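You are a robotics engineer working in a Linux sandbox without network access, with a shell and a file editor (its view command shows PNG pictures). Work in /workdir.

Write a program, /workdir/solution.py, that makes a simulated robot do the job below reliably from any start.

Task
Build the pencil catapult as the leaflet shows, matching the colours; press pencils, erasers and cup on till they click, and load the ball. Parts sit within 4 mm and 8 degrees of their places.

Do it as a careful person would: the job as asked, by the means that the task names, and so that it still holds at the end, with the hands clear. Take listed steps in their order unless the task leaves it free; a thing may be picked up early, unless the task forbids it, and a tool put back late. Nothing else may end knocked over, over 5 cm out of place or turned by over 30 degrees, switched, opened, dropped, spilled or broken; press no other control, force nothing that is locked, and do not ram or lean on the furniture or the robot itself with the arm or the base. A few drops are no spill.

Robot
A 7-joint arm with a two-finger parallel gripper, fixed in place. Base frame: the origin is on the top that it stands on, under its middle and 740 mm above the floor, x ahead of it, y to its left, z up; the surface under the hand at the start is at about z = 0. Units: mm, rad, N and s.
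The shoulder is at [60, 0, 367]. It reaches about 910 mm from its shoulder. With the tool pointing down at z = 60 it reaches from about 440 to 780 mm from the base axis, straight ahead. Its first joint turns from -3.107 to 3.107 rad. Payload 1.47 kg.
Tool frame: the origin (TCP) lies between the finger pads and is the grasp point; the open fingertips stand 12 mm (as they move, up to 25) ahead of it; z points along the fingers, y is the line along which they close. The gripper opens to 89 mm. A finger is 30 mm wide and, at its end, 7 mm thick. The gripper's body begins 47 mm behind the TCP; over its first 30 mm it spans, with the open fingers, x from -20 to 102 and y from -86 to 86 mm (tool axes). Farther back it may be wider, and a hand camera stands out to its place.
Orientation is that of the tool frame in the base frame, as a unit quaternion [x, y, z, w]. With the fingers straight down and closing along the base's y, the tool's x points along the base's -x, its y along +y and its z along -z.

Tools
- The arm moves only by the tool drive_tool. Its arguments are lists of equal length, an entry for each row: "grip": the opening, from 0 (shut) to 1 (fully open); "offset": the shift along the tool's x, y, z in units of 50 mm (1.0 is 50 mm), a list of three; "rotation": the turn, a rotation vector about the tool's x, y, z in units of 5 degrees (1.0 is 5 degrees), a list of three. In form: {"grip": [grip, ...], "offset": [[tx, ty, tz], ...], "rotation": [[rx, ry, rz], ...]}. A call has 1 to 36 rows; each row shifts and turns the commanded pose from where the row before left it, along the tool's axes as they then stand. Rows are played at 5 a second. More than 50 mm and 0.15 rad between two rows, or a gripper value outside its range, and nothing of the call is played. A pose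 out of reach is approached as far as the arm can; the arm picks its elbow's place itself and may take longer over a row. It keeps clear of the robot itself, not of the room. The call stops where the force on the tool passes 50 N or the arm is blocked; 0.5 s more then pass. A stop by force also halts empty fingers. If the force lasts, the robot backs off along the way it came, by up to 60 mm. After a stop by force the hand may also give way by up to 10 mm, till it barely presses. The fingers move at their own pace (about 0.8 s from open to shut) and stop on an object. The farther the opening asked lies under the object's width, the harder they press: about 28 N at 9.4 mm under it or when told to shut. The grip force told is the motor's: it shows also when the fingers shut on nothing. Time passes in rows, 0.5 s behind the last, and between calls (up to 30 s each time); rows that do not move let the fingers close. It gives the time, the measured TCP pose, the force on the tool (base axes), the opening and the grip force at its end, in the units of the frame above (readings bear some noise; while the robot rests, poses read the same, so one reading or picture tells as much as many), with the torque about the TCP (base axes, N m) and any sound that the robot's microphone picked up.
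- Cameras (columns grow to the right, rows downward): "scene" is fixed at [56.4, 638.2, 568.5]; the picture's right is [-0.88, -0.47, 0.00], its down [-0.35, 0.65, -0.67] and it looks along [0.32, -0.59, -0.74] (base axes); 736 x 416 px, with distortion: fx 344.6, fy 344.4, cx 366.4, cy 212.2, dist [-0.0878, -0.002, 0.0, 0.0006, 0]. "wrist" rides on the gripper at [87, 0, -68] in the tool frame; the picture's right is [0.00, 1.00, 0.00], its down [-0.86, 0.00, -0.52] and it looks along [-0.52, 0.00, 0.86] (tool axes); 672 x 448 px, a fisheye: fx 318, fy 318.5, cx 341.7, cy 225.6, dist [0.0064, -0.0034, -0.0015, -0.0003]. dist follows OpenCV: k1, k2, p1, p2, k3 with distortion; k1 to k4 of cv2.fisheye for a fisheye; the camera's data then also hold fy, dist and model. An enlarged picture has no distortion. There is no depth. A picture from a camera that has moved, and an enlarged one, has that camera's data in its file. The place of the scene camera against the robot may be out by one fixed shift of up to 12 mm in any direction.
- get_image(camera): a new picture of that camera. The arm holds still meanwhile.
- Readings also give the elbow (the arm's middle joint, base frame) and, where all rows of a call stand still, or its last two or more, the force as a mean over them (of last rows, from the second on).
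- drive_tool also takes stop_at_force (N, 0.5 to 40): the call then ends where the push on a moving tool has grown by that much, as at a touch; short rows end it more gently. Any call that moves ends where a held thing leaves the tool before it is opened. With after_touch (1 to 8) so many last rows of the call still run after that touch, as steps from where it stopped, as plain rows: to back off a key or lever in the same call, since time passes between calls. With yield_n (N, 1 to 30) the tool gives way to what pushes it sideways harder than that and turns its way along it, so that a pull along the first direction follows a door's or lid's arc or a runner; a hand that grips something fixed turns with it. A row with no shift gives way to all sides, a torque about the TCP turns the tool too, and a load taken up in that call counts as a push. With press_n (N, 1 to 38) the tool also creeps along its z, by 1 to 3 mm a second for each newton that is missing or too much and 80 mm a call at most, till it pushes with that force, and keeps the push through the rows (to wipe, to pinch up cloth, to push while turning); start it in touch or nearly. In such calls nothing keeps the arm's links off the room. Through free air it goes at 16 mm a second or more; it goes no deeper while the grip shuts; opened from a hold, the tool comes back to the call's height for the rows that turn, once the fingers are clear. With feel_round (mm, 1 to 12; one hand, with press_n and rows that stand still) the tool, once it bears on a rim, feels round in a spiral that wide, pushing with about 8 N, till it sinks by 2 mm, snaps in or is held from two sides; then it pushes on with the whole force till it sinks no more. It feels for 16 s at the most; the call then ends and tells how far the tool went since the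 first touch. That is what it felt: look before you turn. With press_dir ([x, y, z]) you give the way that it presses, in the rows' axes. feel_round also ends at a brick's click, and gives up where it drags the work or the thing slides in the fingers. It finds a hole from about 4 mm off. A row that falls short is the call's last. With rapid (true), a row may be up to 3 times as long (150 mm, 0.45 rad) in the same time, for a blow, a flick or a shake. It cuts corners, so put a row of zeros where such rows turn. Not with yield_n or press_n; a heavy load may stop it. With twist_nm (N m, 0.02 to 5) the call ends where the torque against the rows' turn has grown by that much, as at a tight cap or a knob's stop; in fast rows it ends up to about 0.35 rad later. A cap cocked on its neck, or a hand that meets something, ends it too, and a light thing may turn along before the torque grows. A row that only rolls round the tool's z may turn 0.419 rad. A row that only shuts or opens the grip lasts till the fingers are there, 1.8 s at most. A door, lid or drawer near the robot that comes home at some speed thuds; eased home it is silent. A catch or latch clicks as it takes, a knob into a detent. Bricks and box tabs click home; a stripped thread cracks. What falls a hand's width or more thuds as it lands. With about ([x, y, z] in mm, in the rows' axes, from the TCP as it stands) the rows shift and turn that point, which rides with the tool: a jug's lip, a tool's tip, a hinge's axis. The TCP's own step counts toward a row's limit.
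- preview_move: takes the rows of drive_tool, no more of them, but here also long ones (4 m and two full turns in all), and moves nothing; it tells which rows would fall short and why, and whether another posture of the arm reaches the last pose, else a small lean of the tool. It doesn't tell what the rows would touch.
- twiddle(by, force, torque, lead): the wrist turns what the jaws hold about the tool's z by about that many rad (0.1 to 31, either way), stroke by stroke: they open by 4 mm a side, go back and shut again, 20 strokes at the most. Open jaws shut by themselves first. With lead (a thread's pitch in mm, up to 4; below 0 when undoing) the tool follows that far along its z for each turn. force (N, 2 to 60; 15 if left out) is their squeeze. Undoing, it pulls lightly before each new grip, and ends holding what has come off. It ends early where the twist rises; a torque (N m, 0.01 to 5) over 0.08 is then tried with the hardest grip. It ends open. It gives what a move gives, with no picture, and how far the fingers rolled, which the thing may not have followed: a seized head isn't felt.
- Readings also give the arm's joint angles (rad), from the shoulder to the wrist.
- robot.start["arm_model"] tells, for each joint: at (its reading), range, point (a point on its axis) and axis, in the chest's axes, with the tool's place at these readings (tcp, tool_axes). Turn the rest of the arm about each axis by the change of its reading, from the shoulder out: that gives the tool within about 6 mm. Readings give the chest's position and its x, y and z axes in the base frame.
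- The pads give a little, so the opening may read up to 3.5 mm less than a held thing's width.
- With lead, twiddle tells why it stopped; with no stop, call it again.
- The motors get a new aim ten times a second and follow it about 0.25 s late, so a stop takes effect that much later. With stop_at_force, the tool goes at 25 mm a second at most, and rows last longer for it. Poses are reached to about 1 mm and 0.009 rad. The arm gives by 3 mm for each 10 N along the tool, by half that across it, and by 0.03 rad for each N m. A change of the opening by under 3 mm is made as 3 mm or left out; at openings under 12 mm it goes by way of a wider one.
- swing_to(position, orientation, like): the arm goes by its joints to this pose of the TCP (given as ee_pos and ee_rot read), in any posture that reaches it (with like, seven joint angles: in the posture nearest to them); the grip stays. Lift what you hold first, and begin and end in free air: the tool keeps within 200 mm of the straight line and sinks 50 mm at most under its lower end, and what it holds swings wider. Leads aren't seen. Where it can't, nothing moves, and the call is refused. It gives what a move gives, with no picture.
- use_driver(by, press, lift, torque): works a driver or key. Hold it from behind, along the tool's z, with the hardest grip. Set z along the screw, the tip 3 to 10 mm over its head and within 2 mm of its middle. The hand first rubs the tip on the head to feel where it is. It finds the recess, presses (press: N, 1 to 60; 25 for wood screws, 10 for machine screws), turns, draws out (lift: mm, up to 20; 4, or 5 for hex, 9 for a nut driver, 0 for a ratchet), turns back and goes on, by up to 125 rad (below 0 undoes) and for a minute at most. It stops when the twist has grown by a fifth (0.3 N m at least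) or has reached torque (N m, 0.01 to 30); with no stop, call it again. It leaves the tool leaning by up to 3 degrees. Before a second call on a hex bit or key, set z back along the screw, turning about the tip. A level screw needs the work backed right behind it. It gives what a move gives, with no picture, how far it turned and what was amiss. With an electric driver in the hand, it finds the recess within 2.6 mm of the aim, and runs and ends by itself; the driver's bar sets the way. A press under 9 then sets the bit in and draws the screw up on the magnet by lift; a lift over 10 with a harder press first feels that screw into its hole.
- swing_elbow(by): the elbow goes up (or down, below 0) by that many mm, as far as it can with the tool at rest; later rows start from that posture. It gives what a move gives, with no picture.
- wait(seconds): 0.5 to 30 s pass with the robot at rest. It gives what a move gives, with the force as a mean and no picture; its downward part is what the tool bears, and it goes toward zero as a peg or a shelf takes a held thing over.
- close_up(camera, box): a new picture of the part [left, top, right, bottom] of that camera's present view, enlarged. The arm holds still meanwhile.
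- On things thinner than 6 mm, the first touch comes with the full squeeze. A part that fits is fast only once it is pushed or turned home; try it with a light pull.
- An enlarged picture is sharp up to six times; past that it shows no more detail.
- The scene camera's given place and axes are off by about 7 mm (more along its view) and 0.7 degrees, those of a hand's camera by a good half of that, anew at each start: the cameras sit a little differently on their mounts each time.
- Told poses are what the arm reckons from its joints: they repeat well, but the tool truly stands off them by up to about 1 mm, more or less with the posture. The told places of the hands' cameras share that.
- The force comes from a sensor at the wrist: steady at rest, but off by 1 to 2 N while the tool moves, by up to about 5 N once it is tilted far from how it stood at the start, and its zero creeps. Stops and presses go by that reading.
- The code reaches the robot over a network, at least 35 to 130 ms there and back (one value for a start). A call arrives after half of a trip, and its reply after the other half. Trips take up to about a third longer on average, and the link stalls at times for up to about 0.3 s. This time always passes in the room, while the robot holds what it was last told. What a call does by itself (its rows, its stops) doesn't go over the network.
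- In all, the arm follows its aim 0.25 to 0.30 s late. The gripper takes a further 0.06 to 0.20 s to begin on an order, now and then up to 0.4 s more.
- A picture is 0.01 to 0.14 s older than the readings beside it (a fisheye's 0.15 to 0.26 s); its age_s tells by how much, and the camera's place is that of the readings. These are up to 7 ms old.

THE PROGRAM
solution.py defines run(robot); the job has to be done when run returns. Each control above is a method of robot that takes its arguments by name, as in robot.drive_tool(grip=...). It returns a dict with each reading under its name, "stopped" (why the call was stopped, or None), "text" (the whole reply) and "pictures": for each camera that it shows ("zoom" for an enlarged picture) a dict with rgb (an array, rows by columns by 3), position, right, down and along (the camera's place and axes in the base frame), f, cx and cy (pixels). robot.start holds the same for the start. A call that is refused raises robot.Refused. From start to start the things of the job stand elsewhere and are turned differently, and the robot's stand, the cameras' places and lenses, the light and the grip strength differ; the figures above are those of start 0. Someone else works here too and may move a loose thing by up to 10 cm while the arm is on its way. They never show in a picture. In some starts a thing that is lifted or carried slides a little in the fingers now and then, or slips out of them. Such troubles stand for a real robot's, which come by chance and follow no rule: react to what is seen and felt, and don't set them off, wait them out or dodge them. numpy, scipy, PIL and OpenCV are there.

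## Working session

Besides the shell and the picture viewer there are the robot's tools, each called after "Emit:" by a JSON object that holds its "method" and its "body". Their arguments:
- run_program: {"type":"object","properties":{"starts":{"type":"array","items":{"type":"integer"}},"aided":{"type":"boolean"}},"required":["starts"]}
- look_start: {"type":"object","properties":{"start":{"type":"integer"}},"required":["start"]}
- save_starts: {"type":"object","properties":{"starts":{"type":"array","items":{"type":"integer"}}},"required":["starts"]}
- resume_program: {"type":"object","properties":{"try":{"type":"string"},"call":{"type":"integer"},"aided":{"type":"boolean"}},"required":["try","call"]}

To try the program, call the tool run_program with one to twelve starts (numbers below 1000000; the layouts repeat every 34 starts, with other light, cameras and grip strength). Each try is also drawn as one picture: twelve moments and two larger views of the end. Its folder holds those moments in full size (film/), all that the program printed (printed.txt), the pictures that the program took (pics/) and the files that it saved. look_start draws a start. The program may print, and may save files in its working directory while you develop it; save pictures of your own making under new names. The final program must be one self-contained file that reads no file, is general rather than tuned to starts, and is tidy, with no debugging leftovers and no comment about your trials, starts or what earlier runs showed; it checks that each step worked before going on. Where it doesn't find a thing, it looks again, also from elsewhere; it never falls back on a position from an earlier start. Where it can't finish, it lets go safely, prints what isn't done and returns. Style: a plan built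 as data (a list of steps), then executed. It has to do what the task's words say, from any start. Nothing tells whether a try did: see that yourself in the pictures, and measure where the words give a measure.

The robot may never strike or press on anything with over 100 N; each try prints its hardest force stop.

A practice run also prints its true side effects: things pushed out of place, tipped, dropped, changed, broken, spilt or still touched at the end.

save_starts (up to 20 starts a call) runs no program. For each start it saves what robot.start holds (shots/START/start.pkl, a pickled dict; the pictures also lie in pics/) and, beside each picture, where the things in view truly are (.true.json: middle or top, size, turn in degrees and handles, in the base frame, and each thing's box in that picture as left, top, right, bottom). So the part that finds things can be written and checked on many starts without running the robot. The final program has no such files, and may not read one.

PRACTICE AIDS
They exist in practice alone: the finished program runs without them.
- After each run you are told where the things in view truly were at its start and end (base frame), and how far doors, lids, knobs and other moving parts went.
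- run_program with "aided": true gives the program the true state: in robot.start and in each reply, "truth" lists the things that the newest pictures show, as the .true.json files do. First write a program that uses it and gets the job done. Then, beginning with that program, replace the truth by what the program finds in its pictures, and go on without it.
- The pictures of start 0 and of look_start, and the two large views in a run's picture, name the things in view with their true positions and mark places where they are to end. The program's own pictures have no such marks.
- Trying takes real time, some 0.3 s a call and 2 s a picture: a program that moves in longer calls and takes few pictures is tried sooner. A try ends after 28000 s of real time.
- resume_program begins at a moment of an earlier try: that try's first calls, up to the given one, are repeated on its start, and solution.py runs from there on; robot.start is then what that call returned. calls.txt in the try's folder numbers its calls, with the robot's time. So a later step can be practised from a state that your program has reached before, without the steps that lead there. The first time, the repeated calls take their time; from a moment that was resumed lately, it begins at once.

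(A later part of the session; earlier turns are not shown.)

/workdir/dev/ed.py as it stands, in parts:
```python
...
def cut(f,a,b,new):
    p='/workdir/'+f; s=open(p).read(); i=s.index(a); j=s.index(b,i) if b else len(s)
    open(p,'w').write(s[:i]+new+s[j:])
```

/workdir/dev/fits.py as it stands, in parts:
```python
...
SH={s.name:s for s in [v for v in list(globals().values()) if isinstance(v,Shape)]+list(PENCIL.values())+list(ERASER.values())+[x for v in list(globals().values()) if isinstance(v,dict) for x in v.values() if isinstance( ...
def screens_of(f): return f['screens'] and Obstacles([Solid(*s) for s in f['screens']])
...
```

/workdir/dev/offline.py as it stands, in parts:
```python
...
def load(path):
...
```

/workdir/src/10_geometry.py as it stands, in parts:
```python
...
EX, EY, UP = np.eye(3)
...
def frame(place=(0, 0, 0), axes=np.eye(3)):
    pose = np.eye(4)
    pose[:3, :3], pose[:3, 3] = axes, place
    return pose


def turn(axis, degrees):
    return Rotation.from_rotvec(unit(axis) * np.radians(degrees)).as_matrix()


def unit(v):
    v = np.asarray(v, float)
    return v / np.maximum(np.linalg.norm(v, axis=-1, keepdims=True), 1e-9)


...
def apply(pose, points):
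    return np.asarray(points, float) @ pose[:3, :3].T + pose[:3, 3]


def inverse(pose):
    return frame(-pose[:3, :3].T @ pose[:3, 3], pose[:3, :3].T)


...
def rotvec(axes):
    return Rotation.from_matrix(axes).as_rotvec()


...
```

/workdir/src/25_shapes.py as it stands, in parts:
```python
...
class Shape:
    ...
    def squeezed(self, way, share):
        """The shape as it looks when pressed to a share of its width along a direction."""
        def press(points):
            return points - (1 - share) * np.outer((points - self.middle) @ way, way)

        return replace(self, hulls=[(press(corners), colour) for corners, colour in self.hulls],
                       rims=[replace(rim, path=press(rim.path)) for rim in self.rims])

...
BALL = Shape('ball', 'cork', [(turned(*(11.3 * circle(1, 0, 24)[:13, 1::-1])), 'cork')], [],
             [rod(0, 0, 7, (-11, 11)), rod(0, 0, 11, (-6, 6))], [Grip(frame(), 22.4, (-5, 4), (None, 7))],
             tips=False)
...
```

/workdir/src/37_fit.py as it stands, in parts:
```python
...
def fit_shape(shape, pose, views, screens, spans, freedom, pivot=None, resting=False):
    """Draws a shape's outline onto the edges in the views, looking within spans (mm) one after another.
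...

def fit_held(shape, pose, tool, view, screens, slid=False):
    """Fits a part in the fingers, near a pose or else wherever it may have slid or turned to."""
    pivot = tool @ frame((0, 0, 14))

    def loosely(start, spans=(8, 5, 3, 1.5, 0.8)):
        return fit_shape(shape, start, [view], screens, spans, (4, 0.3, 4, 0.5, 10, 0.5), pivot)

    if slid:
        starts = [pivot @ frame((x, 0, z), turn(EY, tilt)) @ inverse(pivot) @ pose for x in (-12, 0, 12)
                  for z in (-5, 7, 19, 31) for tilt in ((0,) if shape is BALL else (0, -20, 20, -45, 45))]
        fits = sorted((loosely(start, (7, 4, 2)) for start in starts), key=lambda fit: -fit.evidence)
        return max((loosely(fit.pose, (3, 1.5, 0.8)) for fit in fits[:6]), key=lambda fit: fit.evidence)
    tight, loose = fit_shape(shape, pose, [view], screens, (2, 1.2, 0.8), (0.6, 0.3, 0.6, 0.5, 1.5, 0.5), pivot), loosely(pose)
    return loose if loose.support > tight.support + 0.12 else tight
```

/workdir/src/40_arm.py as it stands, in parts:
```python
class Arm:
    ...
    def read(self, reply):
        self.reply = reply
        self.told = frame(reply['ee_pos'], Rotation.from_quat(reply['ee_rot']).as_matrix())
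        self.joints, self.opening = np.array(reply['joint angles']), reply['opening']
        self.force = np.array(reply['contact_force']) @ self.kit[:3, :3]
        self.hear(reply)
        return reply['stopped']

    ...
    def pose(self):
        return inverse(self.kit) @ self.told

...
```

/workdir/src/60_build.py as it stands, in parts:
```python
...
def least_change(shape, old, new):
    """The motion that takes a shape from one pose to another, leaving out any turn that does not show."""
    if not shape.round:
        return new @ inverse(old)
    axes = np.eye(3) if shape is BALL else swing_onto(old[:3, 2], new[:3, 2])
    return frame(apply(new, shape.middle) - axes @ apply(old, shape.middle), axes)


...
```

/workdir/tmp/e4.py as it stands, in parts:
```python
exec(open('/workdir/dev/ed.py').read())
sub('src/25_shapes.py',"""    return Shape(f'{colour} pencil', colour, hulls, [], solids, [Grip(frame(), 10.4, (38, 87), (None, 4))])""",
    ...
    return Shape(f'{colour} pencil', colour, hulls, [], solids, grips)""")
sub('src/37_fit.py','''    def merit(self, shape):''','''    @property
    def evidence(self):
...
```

```bash
cd /workdir; cat src/30_hand.py; cat tmp/a.py; cat dev/common.py dev/main.py dev/plantest.py dev/offline.py dev/ed.py; cat mk.sh build.sh
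```

```text
# ------------------------------------------------------------------------- the hand and the arm

FULL_OPENING, PAD_HALF_WIDTH, PAD_HEEL = 89, 15.5, -15
HAND_BODY = [box((-22, 22), (-52, 52), (-75, -46), rounding=10), box((-32, 32), (-52, 52), (-125, -75), rounding=15),
             box((-38, 38), (-47, 47), (-158, -125), rounding=25), box((-39, 39), (-54, 39), (-190, -158), rounding=35),
             box((-59, -30), (-17, 17), (-123, -84)),
             box((-16, 16), (-15, 15), (-28, 1)).moved(frame((87, 0, -68), turn(EY, -31))),
             box((-80, -16), (-7, 7), (-28, -15)).moved(frame((87, 0, -68), turn(EY, -31)))]


def fingertip(opening):
    """How far the fingertips stand ahead of the TCP."""
    return np.sqrt(55 ** 2 - (opening / 2 - 9) ** 2) - 30


def fingers(opening):
    """Pads, finger bones, knuckles and links."""
    y, tip, wide = opening / 2, fingertip(opening), (-PAD_HALF_WIDTH, PAD_HALF_WIDTH)
    link = np.interp(opening, (0, 16, 89), (53, 60, 86))
    pieces = [(wide, (y, y + 7), (tip - 40, tip)), ((-10, 10), (y + 7, y + 13.5), (tip - 40, tip - 11)),
              ((-15, 15), (y, y + 20), (tip - 56, tip - 40)), ((-15, 15), (y, y + 34), (-50, tip - 56)),
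              ((-9, 9), (y + 20, link), (-75, tip - 62))]
    return [box(x, np.multiply(side, across), z) for x, across, z in pieces for side in (1, -1)]


class Hand:
    """The hand's shape at a given opening."""

    @staticmethod
    @functools.cache
    def clusters(opening):
        """Surface points, in clusters, with the margin that each has to keep."""
        groups = ((fingers(opening)[:4], 4, 0), (fingers(opening)[4:], 7, 2), (HAND_BODY[:5], 10, 3), (HAND_BODY[5:], 10, 4))
        return [(np.vstack([s.skin(spacing) for s in solids]), margin) for solids, spacing, margin in groups]

    @staticmethod
    @functools.cache
    def screen(opening):
        return Obstacles(s.grown(0.6) for s in fingers(opening) + HAND_BODY[:1])

    @classmethod
    def clearance(cls, obstacles, pose, opening):
        least = np.inf
        for points, margin in cls.clusters(round(opening)):
            least = min(least, obstacles.clearance(apply(pose, points), margin))
            if least < 0:
                break
        return least


class Kinematics:
    """Forward and inverse kinematics in the robot's base frame, for many postures at once."""
    LINK_RADII = np.array([55, 52, 55, 50, 48, 48, 48, 50, 46, 46, 44, 42.])
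    SHOULDER = ((60, 80), (120, 35))

    def __init__(self, start):
        model, chest = start['arm_model'], np.array(start['chest position'])
        self.at, self.range = np.array(model['at']), np.array(model['range'])
        self.axis, self.point = unit(model['axis']), np.array(model['point']) + chest
        axes = Rotation.from_matrix(np.transpose(model['tool_axes'])).as_matrix()
        self.tool = frame(model['tcp'] + chest, axes)
        self.skew = np.array([np.cross(np.eye(3), a) for a in self.axis])

    def forward(self, joints):
        """The tool's poses, and the joints' axes and points."""
        by = (np.atleast_2d(joints) - self.at)[:, :, None, None]
        turns = np.eye(3) + np.sin(by) * self.skew + (1 - np.cos(by)) * (self.skew @ self.skew)
        chain = np.zeros((len(by), 8, 4, 4)) + np.eye(4)
        chain[:, 1:, :3, :3], chain[:, 1:, :3, 3] = turns, self.point - (turns @ self.point[..., None])[..., 0]
        for k in range(2, 8):
            chain[:, k] = chain[:, k - 1] @ chain[:, k]
        hinges, points = ((chain[:, :7, :3, :3] @ vectors[..., None])[..., 0] for vectors in (self.axis, self.point))
        return chain[:, 7] @ self.tool, hinges, points + chain[:, :7, :3, 3]

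    def solve(self, goals, seeds, elbow_pull=0.3, rounds=30):
        """Postures near the seeds that reach the goals, and which of them do so within range."""
        joints = np.array(seeds, float)
        for k in range(rounds + 1):
            poses, hinges, points = self.forward(joints)
            error = np.c_[(goals[:, :3, 3] - poses[:, :3, 3]) / 300,
                          rotvec(goals[:, :3, :3] @ poses[:, :3, :3].transpose(0, 2, 1))]
            if k == rounds or not elbow_pull and abs(error).max() < 1e-4:
                break
            slope = np.concatenate([np.cross(hinges, poses[:, None, :3, 3] - points) / 300, hinges], 2)
            wish = np.zeros_like(joints)
            if k < rounds - 5:
                wish[:, 2] = -elbow_pull * joints[:, 2]
                wish[:, 4::2] = 4 * elbow_pull * (np.clip(joints[:, 4::2], -2.5, 2.5) - joints[:, 4::2])
            gram = slope.transpose(0, 2, 1) @ slope + 5e-4 * np.eye(6)
            rest = error[..., None] - slope.transpose(0, 2, 1) @ wish[..., None]
            step = wish + (slope @ np.linalg.solve(gram, rest))[..., 0]
            joints += step / np.maximum(1, abs(step).max(1, keepdims=True) / 0.5)
            if elbow_pull:
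                joints[:, ::2] = (joints[:, ::2] + np.pi) % (2 * np.pi) - np.pi
        inside = ((joints > self.range[:, 0] + 0.1) & (joints < self.range[:, 1] - 0.1)).all(1)
        return joints, inside & (norm(error) < 0.003) & (self.stretch(points) < 643)

    @staticmethod
    def stretch(points):
        return norm(points[:, 5] - points[:, 1])

    def postures(self, goals):
        """For each goal, the elbow-up postures that reach it, one for each way of holding the wrist."""
        if not len(goals):
            return []
        goals = np.array(goals)
        wrists = ((0, 0.9), (1.6, 1.2), (-1.6, 1.2), (0, -0.8))
        behind = goals[:, :3, 3] - 200 * goals[:, :3, 2] - self.point[0]
        seeds = np.array([[np.arctan2(y, x), 0.3, 0, 2, roll, pitch, 0]
                          for x, y, _ in behind for roll, pitch in wrists])
        goals = np.repeat(goals, len(wrists), 0)
        rest = self.forward(seeds)[0][:, :3, :3].transpose(0, 2, 1) @ goals[:, :3, :3]
        seeds[:, 6] = np.arctan2(rest[:, 1, 0] - rest[:, 0, 1], rest[:, 0, 0] + rest[:, 1, 1])
        joints, good = self.solve(goals, seeds)
        good &= (abs(joints[:, 2]) < 0.8) & (joints[:, 3] > 0.5)
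        return [list(q[ok]) for q, ok in zip(joints.reshape(-1, len(wrists), 7), good.reshape(-1, len(wrists)))]

    def links(self, joints):
        """The middles of balls (LINK_RADII) that cover the arm from the elbow to the flange, and their gap to the shoulder."""
        (pose,), (hinge,), (point,) = self.forward(joints)
        wrist, tcp, ahead = point[5], pose[:3, 3], pose[:3, 2]
        forearm = [wrist - hinge[4] * back for back in (240, 170, 110, 50)]
        balls = np.array([(point[1] + 2 * point[3]) / 3, point[3], wrist - hinge[4] * 320] + forearm
                         + [wrist, wrist + hinge[5] * 35, wrist - hinge[5] * 35, tcp - ahead * 255, tcp - ahead * 205])
        return balls, min((norm(balls - point[1] - hinge[1] * out) - self.LINK_RADII - radius)[4:].min()
                          for out, radius in self.SHOULDER)

    def strain(self, joints):
        """A cost that grows toward the joints' ends, a stretched arm and a straight wrist."""
        room = np.minimum(joints - self.range[:, 0], self.range[:, 1] - joints)
        stretch = self.stretch(self.forward(joints)[2])[0]
        return (np.maximum(0, 0.5 - room).sum() * 4 + max(0, stretch - 610) / 15
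                + max(0, 0.25 - abs(joints[5])) * 3 + 0.2 * abs(joints[4]))


__name__='x'
exec(open('/workdir/dev/fits.py').read())
import time
ims=[]
for run in sys.argv[1:]:
    arm,views,d=load(f'/workdir/runs/{run}'); seen={}
    for k,f in enumerate(d['fits']):
        if f['who']=='measure_hold' and tuple(f['views']) not in seen: seen[tuple(f['views'])]=(k,f)
    for k,f in seen.values():
        sh=SH[f['shape']]; v=views[f['views'][0]]; tool=f['pivot']@frame((0,0,-14))
        if run=='023_start14' and f['views'][0]>36: continue
        if sh.soft:
            way=(inverse(tool)@f['start'])[1,:3]; sh=sh.squeezed(way,min(1,(v.opening+0.5)/(36.5 if abs(way[2])>0.7 else 16.4)))
        a=fit_held(sh,f['start'],tool,v,screens_of(f))
        if a.support<0.8:
            t=time.time(); b=fit_held(sh,f['start'],tool,v,screens_of(f),True)
            def D(x): dd=inverse(f['pivot'])@least_change(sh,f['start'],x.pose)@f['pivot']; return f"{x.support:.2f} n{x.count} e{x.evidence:.0f} {dd[0,3]:.1f},{dd[2,3]:.1f},{np.degrees(rotvec(dd[:3,:3]))[1]:.0f}°"
            if b.support>a.support+0.06: print(run,k,sh.name,D(a),'|',D(b),f'{time.time()-t:.1f}s',flush=True)

# ---- development only
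import pickle, time, traceback
LOG = open('log.txt', 'w')
def log(*a):
    print(*a, file=LOG, flush=True)
np.set_printoptions(precision=2, suppress=True, linewidth=200)
RECORD = []
_view_init = View.__init__
def _vi(self, picture, arm, told=None, on_hand=True):
    _view_init(self, picture, arm, told, on_hand)
    self.raw = picture
    if told is None:
        self.number = len(RECORD)
        RECORD.append(dict(picture=picture, tool=arm.told, opening=arm.opening, on_hand=on_hand, clock=arm.reply['clock']))
View.__init__ = _vi
_swing = Arm.swing
LASTERR=['']
def _sw(self, joints, goal=None):
    q0=self.joints; s = _swing(self, joints, goal)
    if not s: log('  swing REFUSED', q0, joints, LASTERR[0])
    else: log(f"   swing t={self.reply['clock']} {self.pose[:3,3].round(1)} q={self.joints} dq={abs(self.joints-joints).max():.2f} op={self.opening}")
    return s
Arm.swing = _sw
_drive = Arm.drive
def _dr(self, rows, rest=0, **g):
    s = _drive(self, rows, rest, **g)
    extra = [l for l in self.reply['text'].splitlines() if l.split(':')[0] not in ('clock','ee_pos','ee_rot','contact_force','torque','opening','gripper_force','mean force','joint angles','elbow','chest position','chest axes',"joints allow a turn about the tool's z of")]
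    log(f"   drive t={self.reply['clock']} n={len(rows['grip'])} {g or ''} {self.pose[:3,3].round(1)} F={self.force.round(1)} op={self.opening} g={self.reply['gripper_force']} {[e[:24] if e.startswith('stopped in row') and 'as was asked' in e else e for e in extra] or ''}")
    return s
Arm.drive = _dr
import sys, base64, zlib
class Counted:
    def __init__(self, robot, n=0): self._r=robot; self.n=n; self.start=robot.start; self.Refused=robot.Refused
    def __getattr__(self, name):
        f=getattr(self._r,name)
        def g(**k):
            self.n+=1
            try: r=f(**k)
            except self.Refused as e: LASTERR[0]=str(e); raise
            if 'truth' in r: self.truth=r['truth']
            return r
        return g
FITS=[]
_fit=fit_shape
def fit_shape(shape,pose,views,screens,spans,freedom,pivot=None,resting=False,**kw):
    f=_fit(shape,pose,views,screens,spans,freedom,pivot,resting,**kw); who=sys._getframe(1).f_code.co_name
    if who in ('<listcomp>','best','fit_loose'): who=sys._getframe(2).f_code.co_name
    if who in ('best','fit_loose'): who=sys._getframe(3).f_code.co_name
    if who not in ('search','check') or (who=='check' and f.count>=20 and f.support<0.4):
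        P=frame(apply(pose,shape.middle)) if pivot is None else pivot; d=inverse(P)@least_change(shape,pose,f.pose)@P
        log(f"  fit#{len(FITS)} {who} {shape.name} v{[v.number for v in views]} sup={f.support:.2f}/{f.worst:.2f} n={f.count} d={d[:3,3]} {np.degrees(rotvec(d[:3,:3]))} at {f.pose[:3,3]}")
        FITS.append(dict(who=who,shape=shape.name,start=pose,pose=f.pose,views=[v.number for v in views],screens=screens and [(s.pose,s.half,s.rounding) for s in screens.solids],spans=spans,freedom=freedom,pivot=pivot,resting=resting,kw=kw))
    return f
_choose=Builder.choose
def _ch(self,step):
    t=time.time(); p=_choose(self,step); th=p.thing; h=inverse(p.pick.tool)@p.pick.part
    log(f"  plan {'' if p.last else 'REGRIP to '+str(apply(p.place.part,th.shape.middle).round())+str(p.place.part[:3,2])} {th.shape.name} at {th.place.round()} axis {th.pose[:3,2]} c={p.cost:.1f} op={p.pick.opening} pick z{p.pick.tool[:3,2]} place z{p.place.tool[:3,2]} x{p.place.tool[:3,0]} held {h[:3,3].round()} {time.time()-t:.1f}s")
    return p
Builder.choose=_ch
_search=Scene.search
def _se(self,views,*a):
    m=self.missing(); t=time.time(); _search(self,views,*a)
    log(f'  search v{[v.number for v in views]} {time.time()-t:.1f}s', [(x.shape.name, None if x.pose is None else x.place.round().tolist()) for x in m] if len(m)<10 else '')
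Scene.search=_se
_tinit=Trouble.__init__
def _ti(self,*a): _tinit(self,*a); log('  TROUBLE',*a)
Trouble.__init__=_ti
def checkpoint(robot,arm,scene,k):
    st=dict(n=robot.n,k=k,arm={a:b for a,b in arm.__dict__.items() if a not in ('robot','model','lens','reply')},lens={**arm.lens,'rgb':arm.lens['rgb']*0},start={a:b for a,b in START.items() if a not in('pictures','truth')},
        things=[(t.pose,t.last_place,t.fitted) for t in scene.things],steps=[])
    open(f'ck{k}.txt','w').write(base64.b64encode(zlib.compress(pickle.dumps(st))).decode()); log(f'== checkpoint {k} call {robot.n} t={arm.reply["clock"]}')
def save(arm,scene):
    for r in RECORD:
        if isinstance(r['picture']['rgb'],np.ndarray) and r['picture']['rgb'].ndim==3: r['picture']={**r['picture'],'rgb':cv2.imencode('.jpg',r['picture']['rgb'],[1,96,cv2.IMWRITE_JPEG_SAMPLING_FACTOR,cv2.IMWRITE_JPEG_SAMPLING_FACTOR_444])[1]}
    pickle.dump(dict(views=RECORD,kit=arm.kit,error=arm.camera_error,gains=arm.gains,mount=arm.mount,start=START,things=[t.pose for t in scene.things],fits=FITS),open('rec.pkl','wb'))
def boot(robot):
    global START
    if 'RESUME' in globals():
        st=pickle.loads(zlib.decompress(base64.b64decode(RESUME))); now=robot.start; robot=Counted(robot,st['n'])
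        START=robot.start={**st['start'],'pictures':{'wrist':st['lens']}}; arm=Arm(robot); arm.__dict__.update(st['arm']); scene=Scene(arm)
        for t,s in zip(scene.things,st['things']): t.pose,t.last_place,t.fitted=s
        return robot,arm,scene,st['k']
    robot=Counted(robot); START=robot.start; arm=Arm(robot); find_kit(arm); scene=Scene(arm); scene.set_up()
    log('kit',arm.kit[:3,3],arm.camera_error[:3,3],arm.gains,'missing',[t.shape.name for t in scene.missing()])
    return robot,arm,scene,0
def run(robot):
    robot,arm,scene,k0=boot(robot); b=Builder(arm,scene); t0=time.time()
    try:
        for k in range(k0,globals().get('UNTIL',len(PLAN))):
            arm.pause(); checkpoint(robot,arm,scene,k); log('##',PLAN[k]); b.carry_out(PLAN[k])
        arm.pause(); checkpoint(robot,arm,scene,k+1)
        if k==len(PLAN)-1: print('BUILT',arm.reply['clock'])
    except Exception:
        log(traceback.format_exc()); print(PLAN[k],traceback.format_exc()[-200:])
    try: b.withdraw()
    except Exception: log(traceback.format_exc()); print(traceback.format_exc()[-200:])
    log('real',time.time()-t0); save(arm,scene)
_n=__name__; __name__='x'; exec(open('/workdir/dev/detect.py').read()); __name__=_n
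import time
def test(run,only=None):
    arm,views,d=survey(int(run)); scene=Scene(arm); b=Builder(arm,scene); scene.find=scene.inspect=lambda t: None; arm.joints=np.array([1,0.3,0,2.2,0,0.8,0.])
    for t,p in zip(scene.things,pickle.load(open(f'/workdir/tmp/det{run}.pkl','rb'))['things']): t.pose=p if p is None or p[2,2]>-0.8 or t.shape is not CUP else p@t.shape.about_middle(turn(EX,180))
    scene.things=[t for t in scene.things if t.pose is not None]
    out=[]
    for step in PLAN:
        loose=[t for t in scene.things if t.shape is step.shape and not t.fitted]
        if not loose: out.append(f'{step.shape.name} MISSING'); continue
        thing=min(loose,key=lambda t: norm(t.place-step.goal[:3,3])); keep=[(t,t.pose) for t in loose]
        for _ in range(4 if not os.environ.get('ONLY') or str(step.number) in os.environ['ONLY'] else 0):
            t=time.time()
            try: p=b.choose(step)
            except Trouble:
                for tt,pp in keep: tt.pose=pp
                out.append(f"\n   **{step.shape.name} NONE at {thing.place.round()} base {apply(arm.kit,thing.place).round()} axis {thing.pose[:3,2].round(2)} {time.time()-t:.1f}s\n"); break
            thing=p.thing; dt=time.time()-t
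            out.append('' if p.last and p.cost<9 and dt<5 and _==0 else f"{'' if p.last else 'RE:'}{thing.place[:2].round()}{step.shape.name[:1]}{step.shape.name.split()[-1][:2]} {angle(p.pick.tool[:3,2],-UP):.0f}/{angle(p.place.tool[:3,2],-UP):.0f} c{p.cost:.0f}"+(f' {dt:.0f}s' if dt>3 else '')); arm.joints=p.place.joints; thing.pose=p.place.part
            if p.last: break
        thing.pose,thing.fitted=step.goal,True
    print(run.split('/')[-1],'|'.join(o for o in out if o),flush=True)
if __name__=='__main__':
    for r in sys.argv[1:]: test(r)
import os,pickle,glob,sys
_d=os.getcwd(); os.chdir('/tmp')
for f in sorted(glob.glob('/workdir/src/*.py')): exec(compile(open(f).read(),f,'exec'))
os.chdir(_d)
np.set_printoptions(precision=2, suppress=True, linewidth=200)
class FakeRobot: pass
def load(path):
    d=pickle.load(open(path if path.endswith('.pkl') else path+'/rec.pkl','rb')); r=FakeRobot(); r.start=d['start']; arm=Arm(r)
    arm.kit=d['kit']; arm.camera_error=d['error']; arm.gains=d.get('gains',arm.gains); arm.mount=d.get('mount',arm.mount)
    class Lazy:
        def __len__(s): return len(d['views'])
        def __getitem__(s,k):
            if isinstance(k,slice): return [s[i] for i in range(len(s))[k]]
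            v=d['views'][k]; p=dict(v['picture'])
            if p['rgb'].ndim<3: p['rgb']=cv2.imdecode(p['rgb'],1)
            arm.told=v['tool']; arm.opening=v['opening']; w=View(p,arm,on_hand=v['on_hand']); w.raw=p; w.clock=v['clock']; return w
    return arm,Lazy(),d
def bright(v,S=1):
    im=(255*np.clip(v.raw['rgb'][:,:,::-1]/220.,0,1)**0.75).astype(np.uint8)
    return np.ascontiguousarray(cv2.resize(im,None,fx=S,fy=S,interpolation=cv2.INTER_CUBIC) if S!=1 else im)
def dots(im,uv,col,S=1,r=1):
    for u in np.atleast_2d(uv): cv2.circle(im,tuple(int(x) for x in np.clip((u*S+(S-1)/2)*16,-1e6,1e6)),int(r*16),col,-1,cv2.LINE_AA,4)
def tile(ims,cols,out='/workdir/tmp/m.png'):
    H=max(i.shape[0] for i in ims);W=max(i.shape[1] for i in ims); ims=[np.pad(i,((0,H-i.shape[0]),(0,W-i.shape[1]),(0,0))) for i in ims]
    while len(ims)%cols: ims.append(ims[0]*0)
    cv2.imwrite(out,np.vstack([np.hstack(ims[k:k+cols]) for k in range(0,len(ims),cols)]))

def overlay(v,shape,pose,screens=None,size=400,margin=None):
    pts,nor,*rng=outline(shape,pose,v,screens); im=bright(v)
    uv=v.project(apply(pose,pts)) if len(pts) else np.zeros((0,2))
    c=v.project(apply(pose,shape.corners)); mid=(c.min(0)+c.max(0))/2; half=min(np.ptp(c,axis=0).max()*0.62+(margin or 0),340)
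    S=size/(2*half); M=np.array([[S,0,size/2-mid[0]*S],[0,S,size/2-mid[1]*S]])
    im=cv2.warpAffine(im,M,(size,size),flags=cv2.INTER_CUBIC)
    if len(pts):
        sc=v.mm_per_pixel(apply(pose,shape.middle)); off,s=edge_scores(v,uv,nor,*rng,1/sc); good=(s*(abs(off*sc)<0.45+0.7*sc)).max(1)
        for p,n,g in zip(uv*S+M[:,2],nor,good):
            dots(im,p,(0,255,0) if g>0.35 else (0,255,255) if g>0.15 else (0,0,255),r=1.2)
    return im

def state(run,k):
    import base64,zlib
    st=pickle.loads(zlib.decompress(base64.b64decode(open(f'/workdir/runs/{run}/ck{k}.txt').read()))); r=FakeRobot(); r.start={**st['start'],'pictures':{'wrist':st['lens']}}
    arm=Arm(r); arm.__dict__.update(st['arm']); scene=Scene(arm)
    for t,s in zip(scene.things,st['things']): t.pose,t.last_place,t.fitted=s
    return arm,scene
def sub(f,*pairs):
    p='/workdir/'+f; s=open(p).read()
    for a,b in zip(pairs[::2],pairs[1::2]):
        assert a in s,(f,a); s=s.replace(a,b)
    open(p,'w').write(s)
def cut(f,a,b,new):
    p='/workdir/'+f; s=open(p).read(); i=s.index(a); j=s.index(b,i) if b else len(s)
    open(p,'w').write(s[:i]+new+s[j:])
#!/bin/bash
# mk.sh [until] [run ckpt]: dev build, optionally resumed
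cd /workdir; ./build.sh main $EXTRA
[ -n "$1" ] && echo "UNTIL=$1" >> solution.py
[ -n "$2" ] && echo "RESUME='$(cat runs/$2/ck$3.txt)'" >> solution.py && grep "checkpoint $3 " runs/$2/log.txt
true
#!/bin/bash
cd /workdir; cat src/*.py > solution.py
if [ -n "$1" ]; then cat dev/common.py >> solution.py; for f in "$@"; do cat dev/$f.py >> solution.py; done; fi
python3 -m py_compile solution.py
```

```bash
cd /workdir; cat dev/fits.py; cat dev/lg.sh; dev/lg.sh 023_start14 2>/dev/null | tail -60 | cut -c1-220; cat src/35_view.py | sed -n 1,70p
```

```text
exec(open('/workdir/dev/offline.py').read())
SH={s.name:s for s in [v for v in list(globals().values()) if isinstance(v,Shape)]+list(PENCIL.values())+list(ERASER.values())+[x for v in list(globals().values()) if isinstance(v,dict) for x in v.values() if isinstance(x,Shape)]}
def screens_of(f): return f['screens'] and Obstacles([Solid(*s) for s in f['screens']])
if __name__=='__main__':
    arm,views,d=load('/workdir/runs/'+sys.argv[1]); ims=[]; size=int(os.environ.get('S',320))
    for k in sys.argv[2].split(','):
        if k[0]=='v': v=views[int(k[1:])]; im=bright(v); ims.append(cv2.resize(im,(size,size*im.shape[0]//im.shape[1]),interpolation=cv2.INTER_AREA)); continue
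        f=d['fits'][int(k)]
        for n in f['views']:
            im=overlay(views[n],SH[f['shape']],f['pose'],screens_of(f),size,10); cv2.putText(im,f"{k} {f['who']} v{n}",(4,14),0,0.45,(255,0,255),1); ims.append(im)
    tile(ims,int(os.environ.get('C',4)))
#!/bin/bash
# lg.sh run [from-pattern] [to-pattern]: compact log
sed -e 's/q=\[[^]]*\] //; s/   drive t=/ d /; s/   swing t=/ s /; s/{.stop_at_force.: \([0-9]*\)}/S\1/; s/  */ /g; s/\[ /[/g; s/ \]/]/g; s/ g=[0-9.]*//' -e "s/'stops so far: [^']*'\(, \)\?//; s/ \[\]//; s/\['stopped in row [0-9]*: the fo'\]/STOP/; s/ n=[0-9]* \(\[\|S\)/ \1/" runs/$1/log.txt | awk -v p="$2" -v e="$3" 'f&&e!=""&&$0~e{exit} f||p==""||$0~p{f=1;print}' | cut -c1-${W:-200}
 fit#45 sight red socket v[47] sup=1.00/1.00 n=42 d=[0.03 -0.24 0.] [-0. 0. 0.] at [-35.97 2.76 28.]
 d 226.1 [-29.3 7.9 116.4] F=[-0.1 0.7 -0.5] op=10.3 
 d 227.1 S6 [-29. 8.1 116.] F=[-0.3 0.6 -1.] op=10.3 STOP
 TROUBLE the hand met something on its way in
 d 231.3 S9 [-29.8 8.6 206.6] F=[0. 0.4 -0.8] op=10.3 
 fit#46 measure_hold red pencil v[48] sup=0.62/0.62 n=53 d=[-0.46 0.12 -0.21] [-0.27 -2.66 0.09] at [-38.39 0.53 131.62]
 fit#47 measure_hold red pencil v[48] sup=0.66/0.66 n=52 d=[0.37 0.12 -0.1] [-0.3 -4.33 0.09] at [-39.12 -0.24 131.48]
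 TROUBLE the red pencil cannot be put there in this hold
 s 232.4 [-30. 8.6 215.6] dq=0.04 op=10.3
 fit#48 measure_hold red pencil v[49] sup=0.65/0.65 n=52 d=[-0.08 0.02 -0.03] [-0.1 -0.59 0.03] at [-36.41 2.39 140.16]
 fit#49 measure_hold red pencil v[49] sup=0.65/0.65 n=52 d=[0.75 0.02 0.5] [-0.1 -1.79 0.03] at [-36.88 1.92 139.54]
 fit#50 sight red socket v[50] sup=1.00/1.00 n=41 d=[0.23 -0.3 0.] [0. 0. 0.] at [-35.77 2.7 28.]
 d 234.9 [-29.7 8.6 116.5] F=[-0.1 0.3 -0.7] op=10.3 
 d 235.9 S6 [-29.9 8.7 115.9] F=[0. 0.6 -0.8] op=10.3 STOP
 TROUBLE the hand met something on its way in
 d 240.2 S9 [-30.1 8.1 206.8] F=[-0.1 0.3 -0.6] op=10.3 
 s 241.1 [-29.7 8.2 215.4] dq=0.06 op=10.3
 fit#51 measure_hold red pencil v[51] sup=0.52/0.52 n=52 d=[-0.06 -0.1 0.02] [0.07 -0.35 -0.02] at [-36.19 2.22 139.81]
 fit#52 measure_hold red pencil v[51] sup=0.63/0.63 n=51 d=[0.58 -0.07 -0.26] [0.16 -4.74 -0.02] at [-39.11 -0.57 140.47]
 fit#53 measure_hold red pencil v[51] sup=0.63/0.63 n=48 d=[4.66 -0.08 1.64] [0.17 9.95 -0.04] at [-40.68 -2.11 138.71]
 fit#54 measure_hold red pencil v[51] sup=0.63/0.63 n=51 d=[-2.82 -0.05 -1.78] [0.17 -20.23 0.01] at [-37.69 0.8 142.27]
 fit#55 measure_hold red pencil v[51] sup=0.82/0.82 n=27 d=[12.15 -0.02 4.98] [0.23 15.1 0.04] at [-50.02 -11.41 142.3]
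 fit#56 measure_hold red pencil v[51] sup=0.35/0.35 n=58 d=[-6.55 0.01 5.22] [-0.04 -17.95 0.25] at [-20.74 17. 141.14]
 fit#57 sight red socket v[52] sup=1.00/1.00 n=41 d=[0.27 -0.3 0.] [-0. 0. 0.] at [-35.73 2.7 28.]
 d 244.0 [-44.2 -6.2 118.4] F=[0.2 -0.2 -0.7] op=10.3 
 d 246.1 S6 [-42.8 -6. 115.2] F=[0.2 -0.1 0.] op=10.3 STOP
 TROUBLE the hand met something on its way in
 d 251.4 S9 [-42.9 -6.1 201.8] F=[-0.3 -0.2 -0.5] op=10.3 
 fit#58 measure_hold red pencil v[53] sup=0.77/0.77 n=28 d=[0.17 0.28 0.05] [0.16 0.96 0.04] at [-33.55 2.43 124.58]
 fit#59 measure_hold red pencil v[53] sup=0.88/0.88 n=36 d=[-0.9 0.27 4.37] [0.12 6.91 0.02] at [-28.84 7. 121.41]
 TROUBLE the red pencil cannot be put there in this hold
Traceback (most recent call last):
 File "solution.py", line 2237, in run
 arm.pause(); checkpoint(robot,arm,scene,k); log('##',PLAN[k]); b.carry_out(PLAN[k])
 ~~~~~~~~~~~^^^^^^^^^
 File "solution.py", line 2109, in carry_out
 self.install(step)
 ~~~~~~~~~~~~^^^^^^
 File "solution.py", line 2018, in install
 getattr(self, step.join)(tool, step.mouth + 3 - apply(stop.part, step.shape.corners)[:, 2].min())
 ~~~~~~~~~~~~~~~~~~~~~~~~^^^^^^^^^^^^^^^^^^^^^^^^^^^^^^^^^^^^^^^^^^^^^^^^^^^^^^^^^^^^^^^^^^^^^^^^^
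 File "solution.py", line 1947, in press
 self.slide(tool, height, min(6, height / 2 - 0.7))
 ~~~~~~~~~~^^^^^^^^^^^^^^^^^^^^^^^^^^^^^^^^^^^^^^^^
 File "solution.py", line 1931, in slide
 aim, seat = self.hover(tool, height), tool[2, 3] + short
 ~~~~~~~~~~^^^^^^^^^^^^^^
 File "solution.py", line 1905, in hover
 raise Trouble('the hand met something on its way in')
<run_path>.Trouble: the hand met something on its way in

 fit#60 measure_hold red pencil v[54] sup=0.79/0.79 n=30 d=[0.19 0. 0.15] [-0.04 0.71 -0.01] at [-32.79 3.11 124.6]
 fit#61 measure_hold red pencil v[54] sup=0.87/0.87 n=36 d=[-1.28 0.02 4.39] [-0.01 5.93 0.01] at [-28.99 6.85 121.3]
 TROUBLE the red pencil cannot be put there in this hold
 d 257.1 S3 [-43.1 -5.5 114.6] F=[-0.1 0.3 0.4] op=10.3 STOP
 d 257.9 [-43. -5.6 114.7] F=[-0.1 0. -0.2] op=10.3 
 d 259.4 [-43. -5.5 114.7] F=[0.3 0.1 -0.2] op=17.9 
 d 262.1 S9 [-43.1 -5.7 168.] F=[-0.1 -0.5 -0.3] op=17.9 
 d 266.7 S10 [-43.2 -5.9 268.5] F=[0.3 0.1 -0.3] op=17.9 
real 295.08220767974854
# --------------------------------------------------------------------------------------- pictures

def camera_pose(picture):
    axes = np.column_stack([picture[k] for k in ('right', 'down', 'along')])
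    return frame(picture['position'], Rotation.from_matrix(axes).as_matrix())


class View:
    """A picture with its camera, placed in the kit's frame by the arm's present calibration."""

    def __init__(self, picture, arm, told=None, on_hand=True):
        self.arm, self.on_hand = arm, on_hand
        self.rgb = cv2.GaussianBlur(picture['rgb'].astype(np.float32), (0, 0), 0.7)
        self.told = camera_pose(picture) if told is None else told
        self.tool, self.opening = arm.told, arm.opening
        self.focal = np.array([picture['f'], picture.get('fy', picture['f'])])
        self.centre = np.array([picture['cx'], picture['cy']])
        self.fisheye = picture.get('model') == 'fisheye'
        self.dist = np.array(picture.get('dist', np.zeros(5)), float)

    @property
    def pose(self):
        pose = inverse(self.arm.kit) @ self.told
        return pose @ self.arm.camera_error if self.on_hand else pose

    @property
    def eye(self):
        return self.pose[:3, 3]

    def project(self, points):
        return self.project_local(apply(inverse(self.pose), points))

    def project_local(self, local):
        flat, depth, k = local[..., :2], local[..., 2:], self.dist
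        if self.fisheye:
            radius = norm(flat)[..., None] + 1e-9
            a = np.arctan2(radius, depth)
            return flat / radius * a * np.polyval([*k[3::-1], 1], a * a) * self.focal + self.centre
        flat = flat / np.maximum(depth, 1)
        square = np.minimum((flat ** 2).sum(-1, keepdims=True), 3)
        return flat * (1 + k[0] * square + k[1] * square ** 2) * self.focal + self.centre

    def rays(self, pixels):
        pixels = np.array(pixels, float).reshape(-1, 1, 2)
        matrix = np.array([[self.focal[0], 0, self.centre[0]], [0, self.focal[1], self.centre[1]], [0, 0, 1]])
        undistort = cv2.fisheye.undistortPoints if self.fisheye else cv2.undistortPoints
        flat = undistort(pixels, matrix, self.dist).reshape(-1, 2)
        return unit(np.c_[flat, np.ones(len(flat))]) @ self.pose[:3, :3].T

    def on_level(self, pixels, z):
        rays = self.rays(pixels)
        return self.eye + rays * ((z - self.eye[2]) / np.minimum(rays[:, 2:], -0.05))

    def contains(self, pixels, border=3):
        size = np.array(self.rgb.shape[1::-1])
        inside = ((pixels > border) & (pixels < size - 1 - border)).all(-1)
        return inside & (norm((pixels - self.centre) / self.focal) < 1.03) if self.fisheye else inside

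    def mm_per_pixel(self, point):
        return norm(point - self.eye) / self.focal[0]

    def screened(self, points, screens):
        """Which points lie behind the fingers or the given obstacles."""
        hidden = screens.hides(self.eye, points) if screens else np.zeros(len(points), bool)
        if self.on_hand:
            to_tool = inverse(self.tool) @ self.arm.kit
            hidden |= Hand.screen(round(self.opening)).hides(apply(to_tool, self.eye), apply(to_tool, points), 0)
        return hidden
```

```bash
cd /workdir; cat > tmp/e.py <<'EOF'
exec(open('/workdir/dev/ed.py').read())
cut('src/37_fit.py','def fit_held(',None,'''def fit_held(shape, pose, tool, view, screens):
    """Fits a part in the fingers near a pose."""
    pivot = tool @ frame((0, 0, 14))
    tight = fit_shape(shape, pose, [view], screens, (2, 1.2, 0.8), (0.6, 0.3, 0.6, 0.5, 1.5, 0.5), pivot)
    loose = fit_shape(shape, pose, [view], screens, (8, 5, 3, 1.5, 0.8), (4, 0.3, 4, 0.5, 10, 0.5), pivot)
    return loose if loose.support > tight.support + 0.12 else tight


def fit_slid(shape, pose, tool, view, screens, sideways):
    """Fits a part that has slid down between the pads or swung, and perhaps moved sideways by one of some shifts."""
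    across = unit(np.cross(tool[:3, 1], -UP) + 1e-3 * tool[:3, 0])
    pivot = frame(apply(tool, 14 * UP), np.c_[across, tool[:3, 1], np.cross(across, tool[:3, 1])])

    def best(starts, spans, count):
        fits = [fit_shape(shape, start, [view], screens, spans, (len(sideways), 0.3, 5, 0.5, 6, 0.5), pivot) for start in starts]
        return sorted(fits, key=lambda fit: -fit.evidence)[:count]

    fits = best([pivot @ frame((x, 0, z), turn(EY, tilt)) @ inverse(pivot) @ pose for x in sideways for z in range(0, 33, 8)
                 for tilt in ((0,) if shape is BALL else (0, -15, 15, -30, 30, -50, 50))], (6, 4, 2), 5)
    return best([fit.pose for fit in fits], (3, 1.5, 0.8), 1)[0]


''')
EOF
python3 tmp/e.py
cat > tmp/a.py <<'EOF'
__name__='x'
exec(open('/workdir/dev/fits.py').read())
import time
ims=[]
for run in sys.argv[1:]:
    arm,views,d=load(f'/workdir/runs/{run}'); seen={}
    for k,f in enumerate(d['fits']):
        if f['who']=='measure_hold' and tuple(f['views']) not in seen: seen[tuple(f['views'])]=(k,f)
    for k,f in seen.values():
        sh=SH[f['shape']]; v=views[f['views'][0]]; tool=f['pivot']@frame((0,0,-14))
        if run=='023_start14' and f['views'][0]>46: continue
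        if sh.soft:
            way=(inverse(tool)@f['start'])[1,:3]; sh=sh.squeezed(way,min(1,(v.opening+0.5)/(36.5 if abs(way[2])>0.7 else 16.4)))
        a=fit_held(sh,f['start'],tool,v,screens_of(f))
        if a.support<0.75:
            t=time.time(); b=fit_slid(sh,f['start'],tool,v,screens_of(f),(0,))
            def D(x): dd=inverse(f['pivot'])@least_change(sh,f['start'],x.pose)@f['pivot']; return f"{x.support:.2f} n{x.count} e{x.evidence:.0f} {dd[0,3]:.1f},{dd[2,3]:.1f},{np.degrees(rotvec(dd[:3,:3]))[1]:.0f}°"
            print(run,k,sh.name,D(a),'|',D(b),f'{time.time()-t:.1f}s',flush=True)
EOF
export OMP_NUM_THREADS=1; python3 tmp/a.py 023_start14 023_start{2,3,4,5,10} > tmp/o1 & python3 tmp/a.py 023_start{12,13,15,16,17,18} > tmp/o2; wait; cat tmp/o1 tmp/o2
```

```text
023_start14 20 red pencil 0.55 n48 e2 0.1,-0.0,0° | 0.85 n56 e19 5.6,22.2,-1° 0.3s
023_start14 27 red pencil 0.71 n56 e12 -0.2,-0.0,-1° | 0.86 n56 e20 6.5,11.9,-15° 0.3s
023_start14 30 red pencil 0.71 n54 e11 -0.5,-0.2,-3° | 0.86 n53 e19 9.0,9.9,-18° 0.3s
023_start14 32 red pencil 0.65 n54 e8 -0.0,0.1,-0° | 0.86 n54 e19 6.4,12.7,-13° 0.4s
023_start14 35 red pencil 0.66 n54 e9 -0.2,-0.0,-1° | 0.84 n51 e17 9.0,10.4,-16° 0.3s
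023_start14 38 red pencil 0.64 n54 e8 -0.2,-0.0,-1° | 0.85 n49 e17 7.8,11.4,-16° 0.3s
023_start14 40 red pencil 0.63 n56 e7 0.0,0.0,-0° | 0.85 n50 e17 8.0,11.5,-14° 0.3s
023_start14 43 red pencil 0.66 n57 e9 -0.3,-0.1,-2° | 0.86 n50 e18 5.9,14.2,-15° 0.3s
023_start2 97 ball 0.65 n29 e4 0.3,0.1,0° | 0.66 n29 e5 0.8,-0.3,0° 0.0s
023_start3 96 red eraser 0.73 n26 e6 0.3,0.6,-0° | 1.00 n27 e14 -2.6,3.1,0° 0.2s
023_start4 88 red eraser 0.66 n26 e4 0.7,1.8,-0° | 0.85 n28 e10 1.0,2.4,-3° 0.2s
023_start4 100 ball 0.49 n26 e-0 0.2,0.2,0° | 0.62 n26 e3 0.2,0.2,0° 0.0s
023_start5 42 block 0.74 n101 e24 0.1,0.7,-0° | 0.79 n105 e30 -0.2,1.1,-1° 0.4s
023_start5 99 ball 0.66 n29 e5 0.7,0.5,0° | 0.75 n29 e7 1.6,-0.3,0° 0.0s
023_start10 100 ball 0.71 n28 e6 0.1,0.1,0° | 0.71 n28 e6 0.1,0.1,0° 0.0s
023_start13 33 tube 0.70 n37 e8 -0.3,-0.3,0° | 0.67 n36 e6 -1.4,-1.0,-6° 0.2s
023_start13 98 ball 0.74 n25 e6 0.1,-0.1,0° | 0.73 n25 e6 0.7,-0.7,0° 0.0s
023_start15 100 ball 0.71 n29 e6 0.4,0.4,0° | 0.66 n30 e5 0.6,0.3,0° 0.0s
023_start17 94 ball 0.63 n28 e4 0.4,0.2,0° | 0.63 n28 e4 0.6,0.0,0° 0.0s
023_start18 79 yellow eraser 0.74 n21 e5 0.1,0.1,0° | 0.92 n22 e9 0.7,-0.7,2° 0.2s
```

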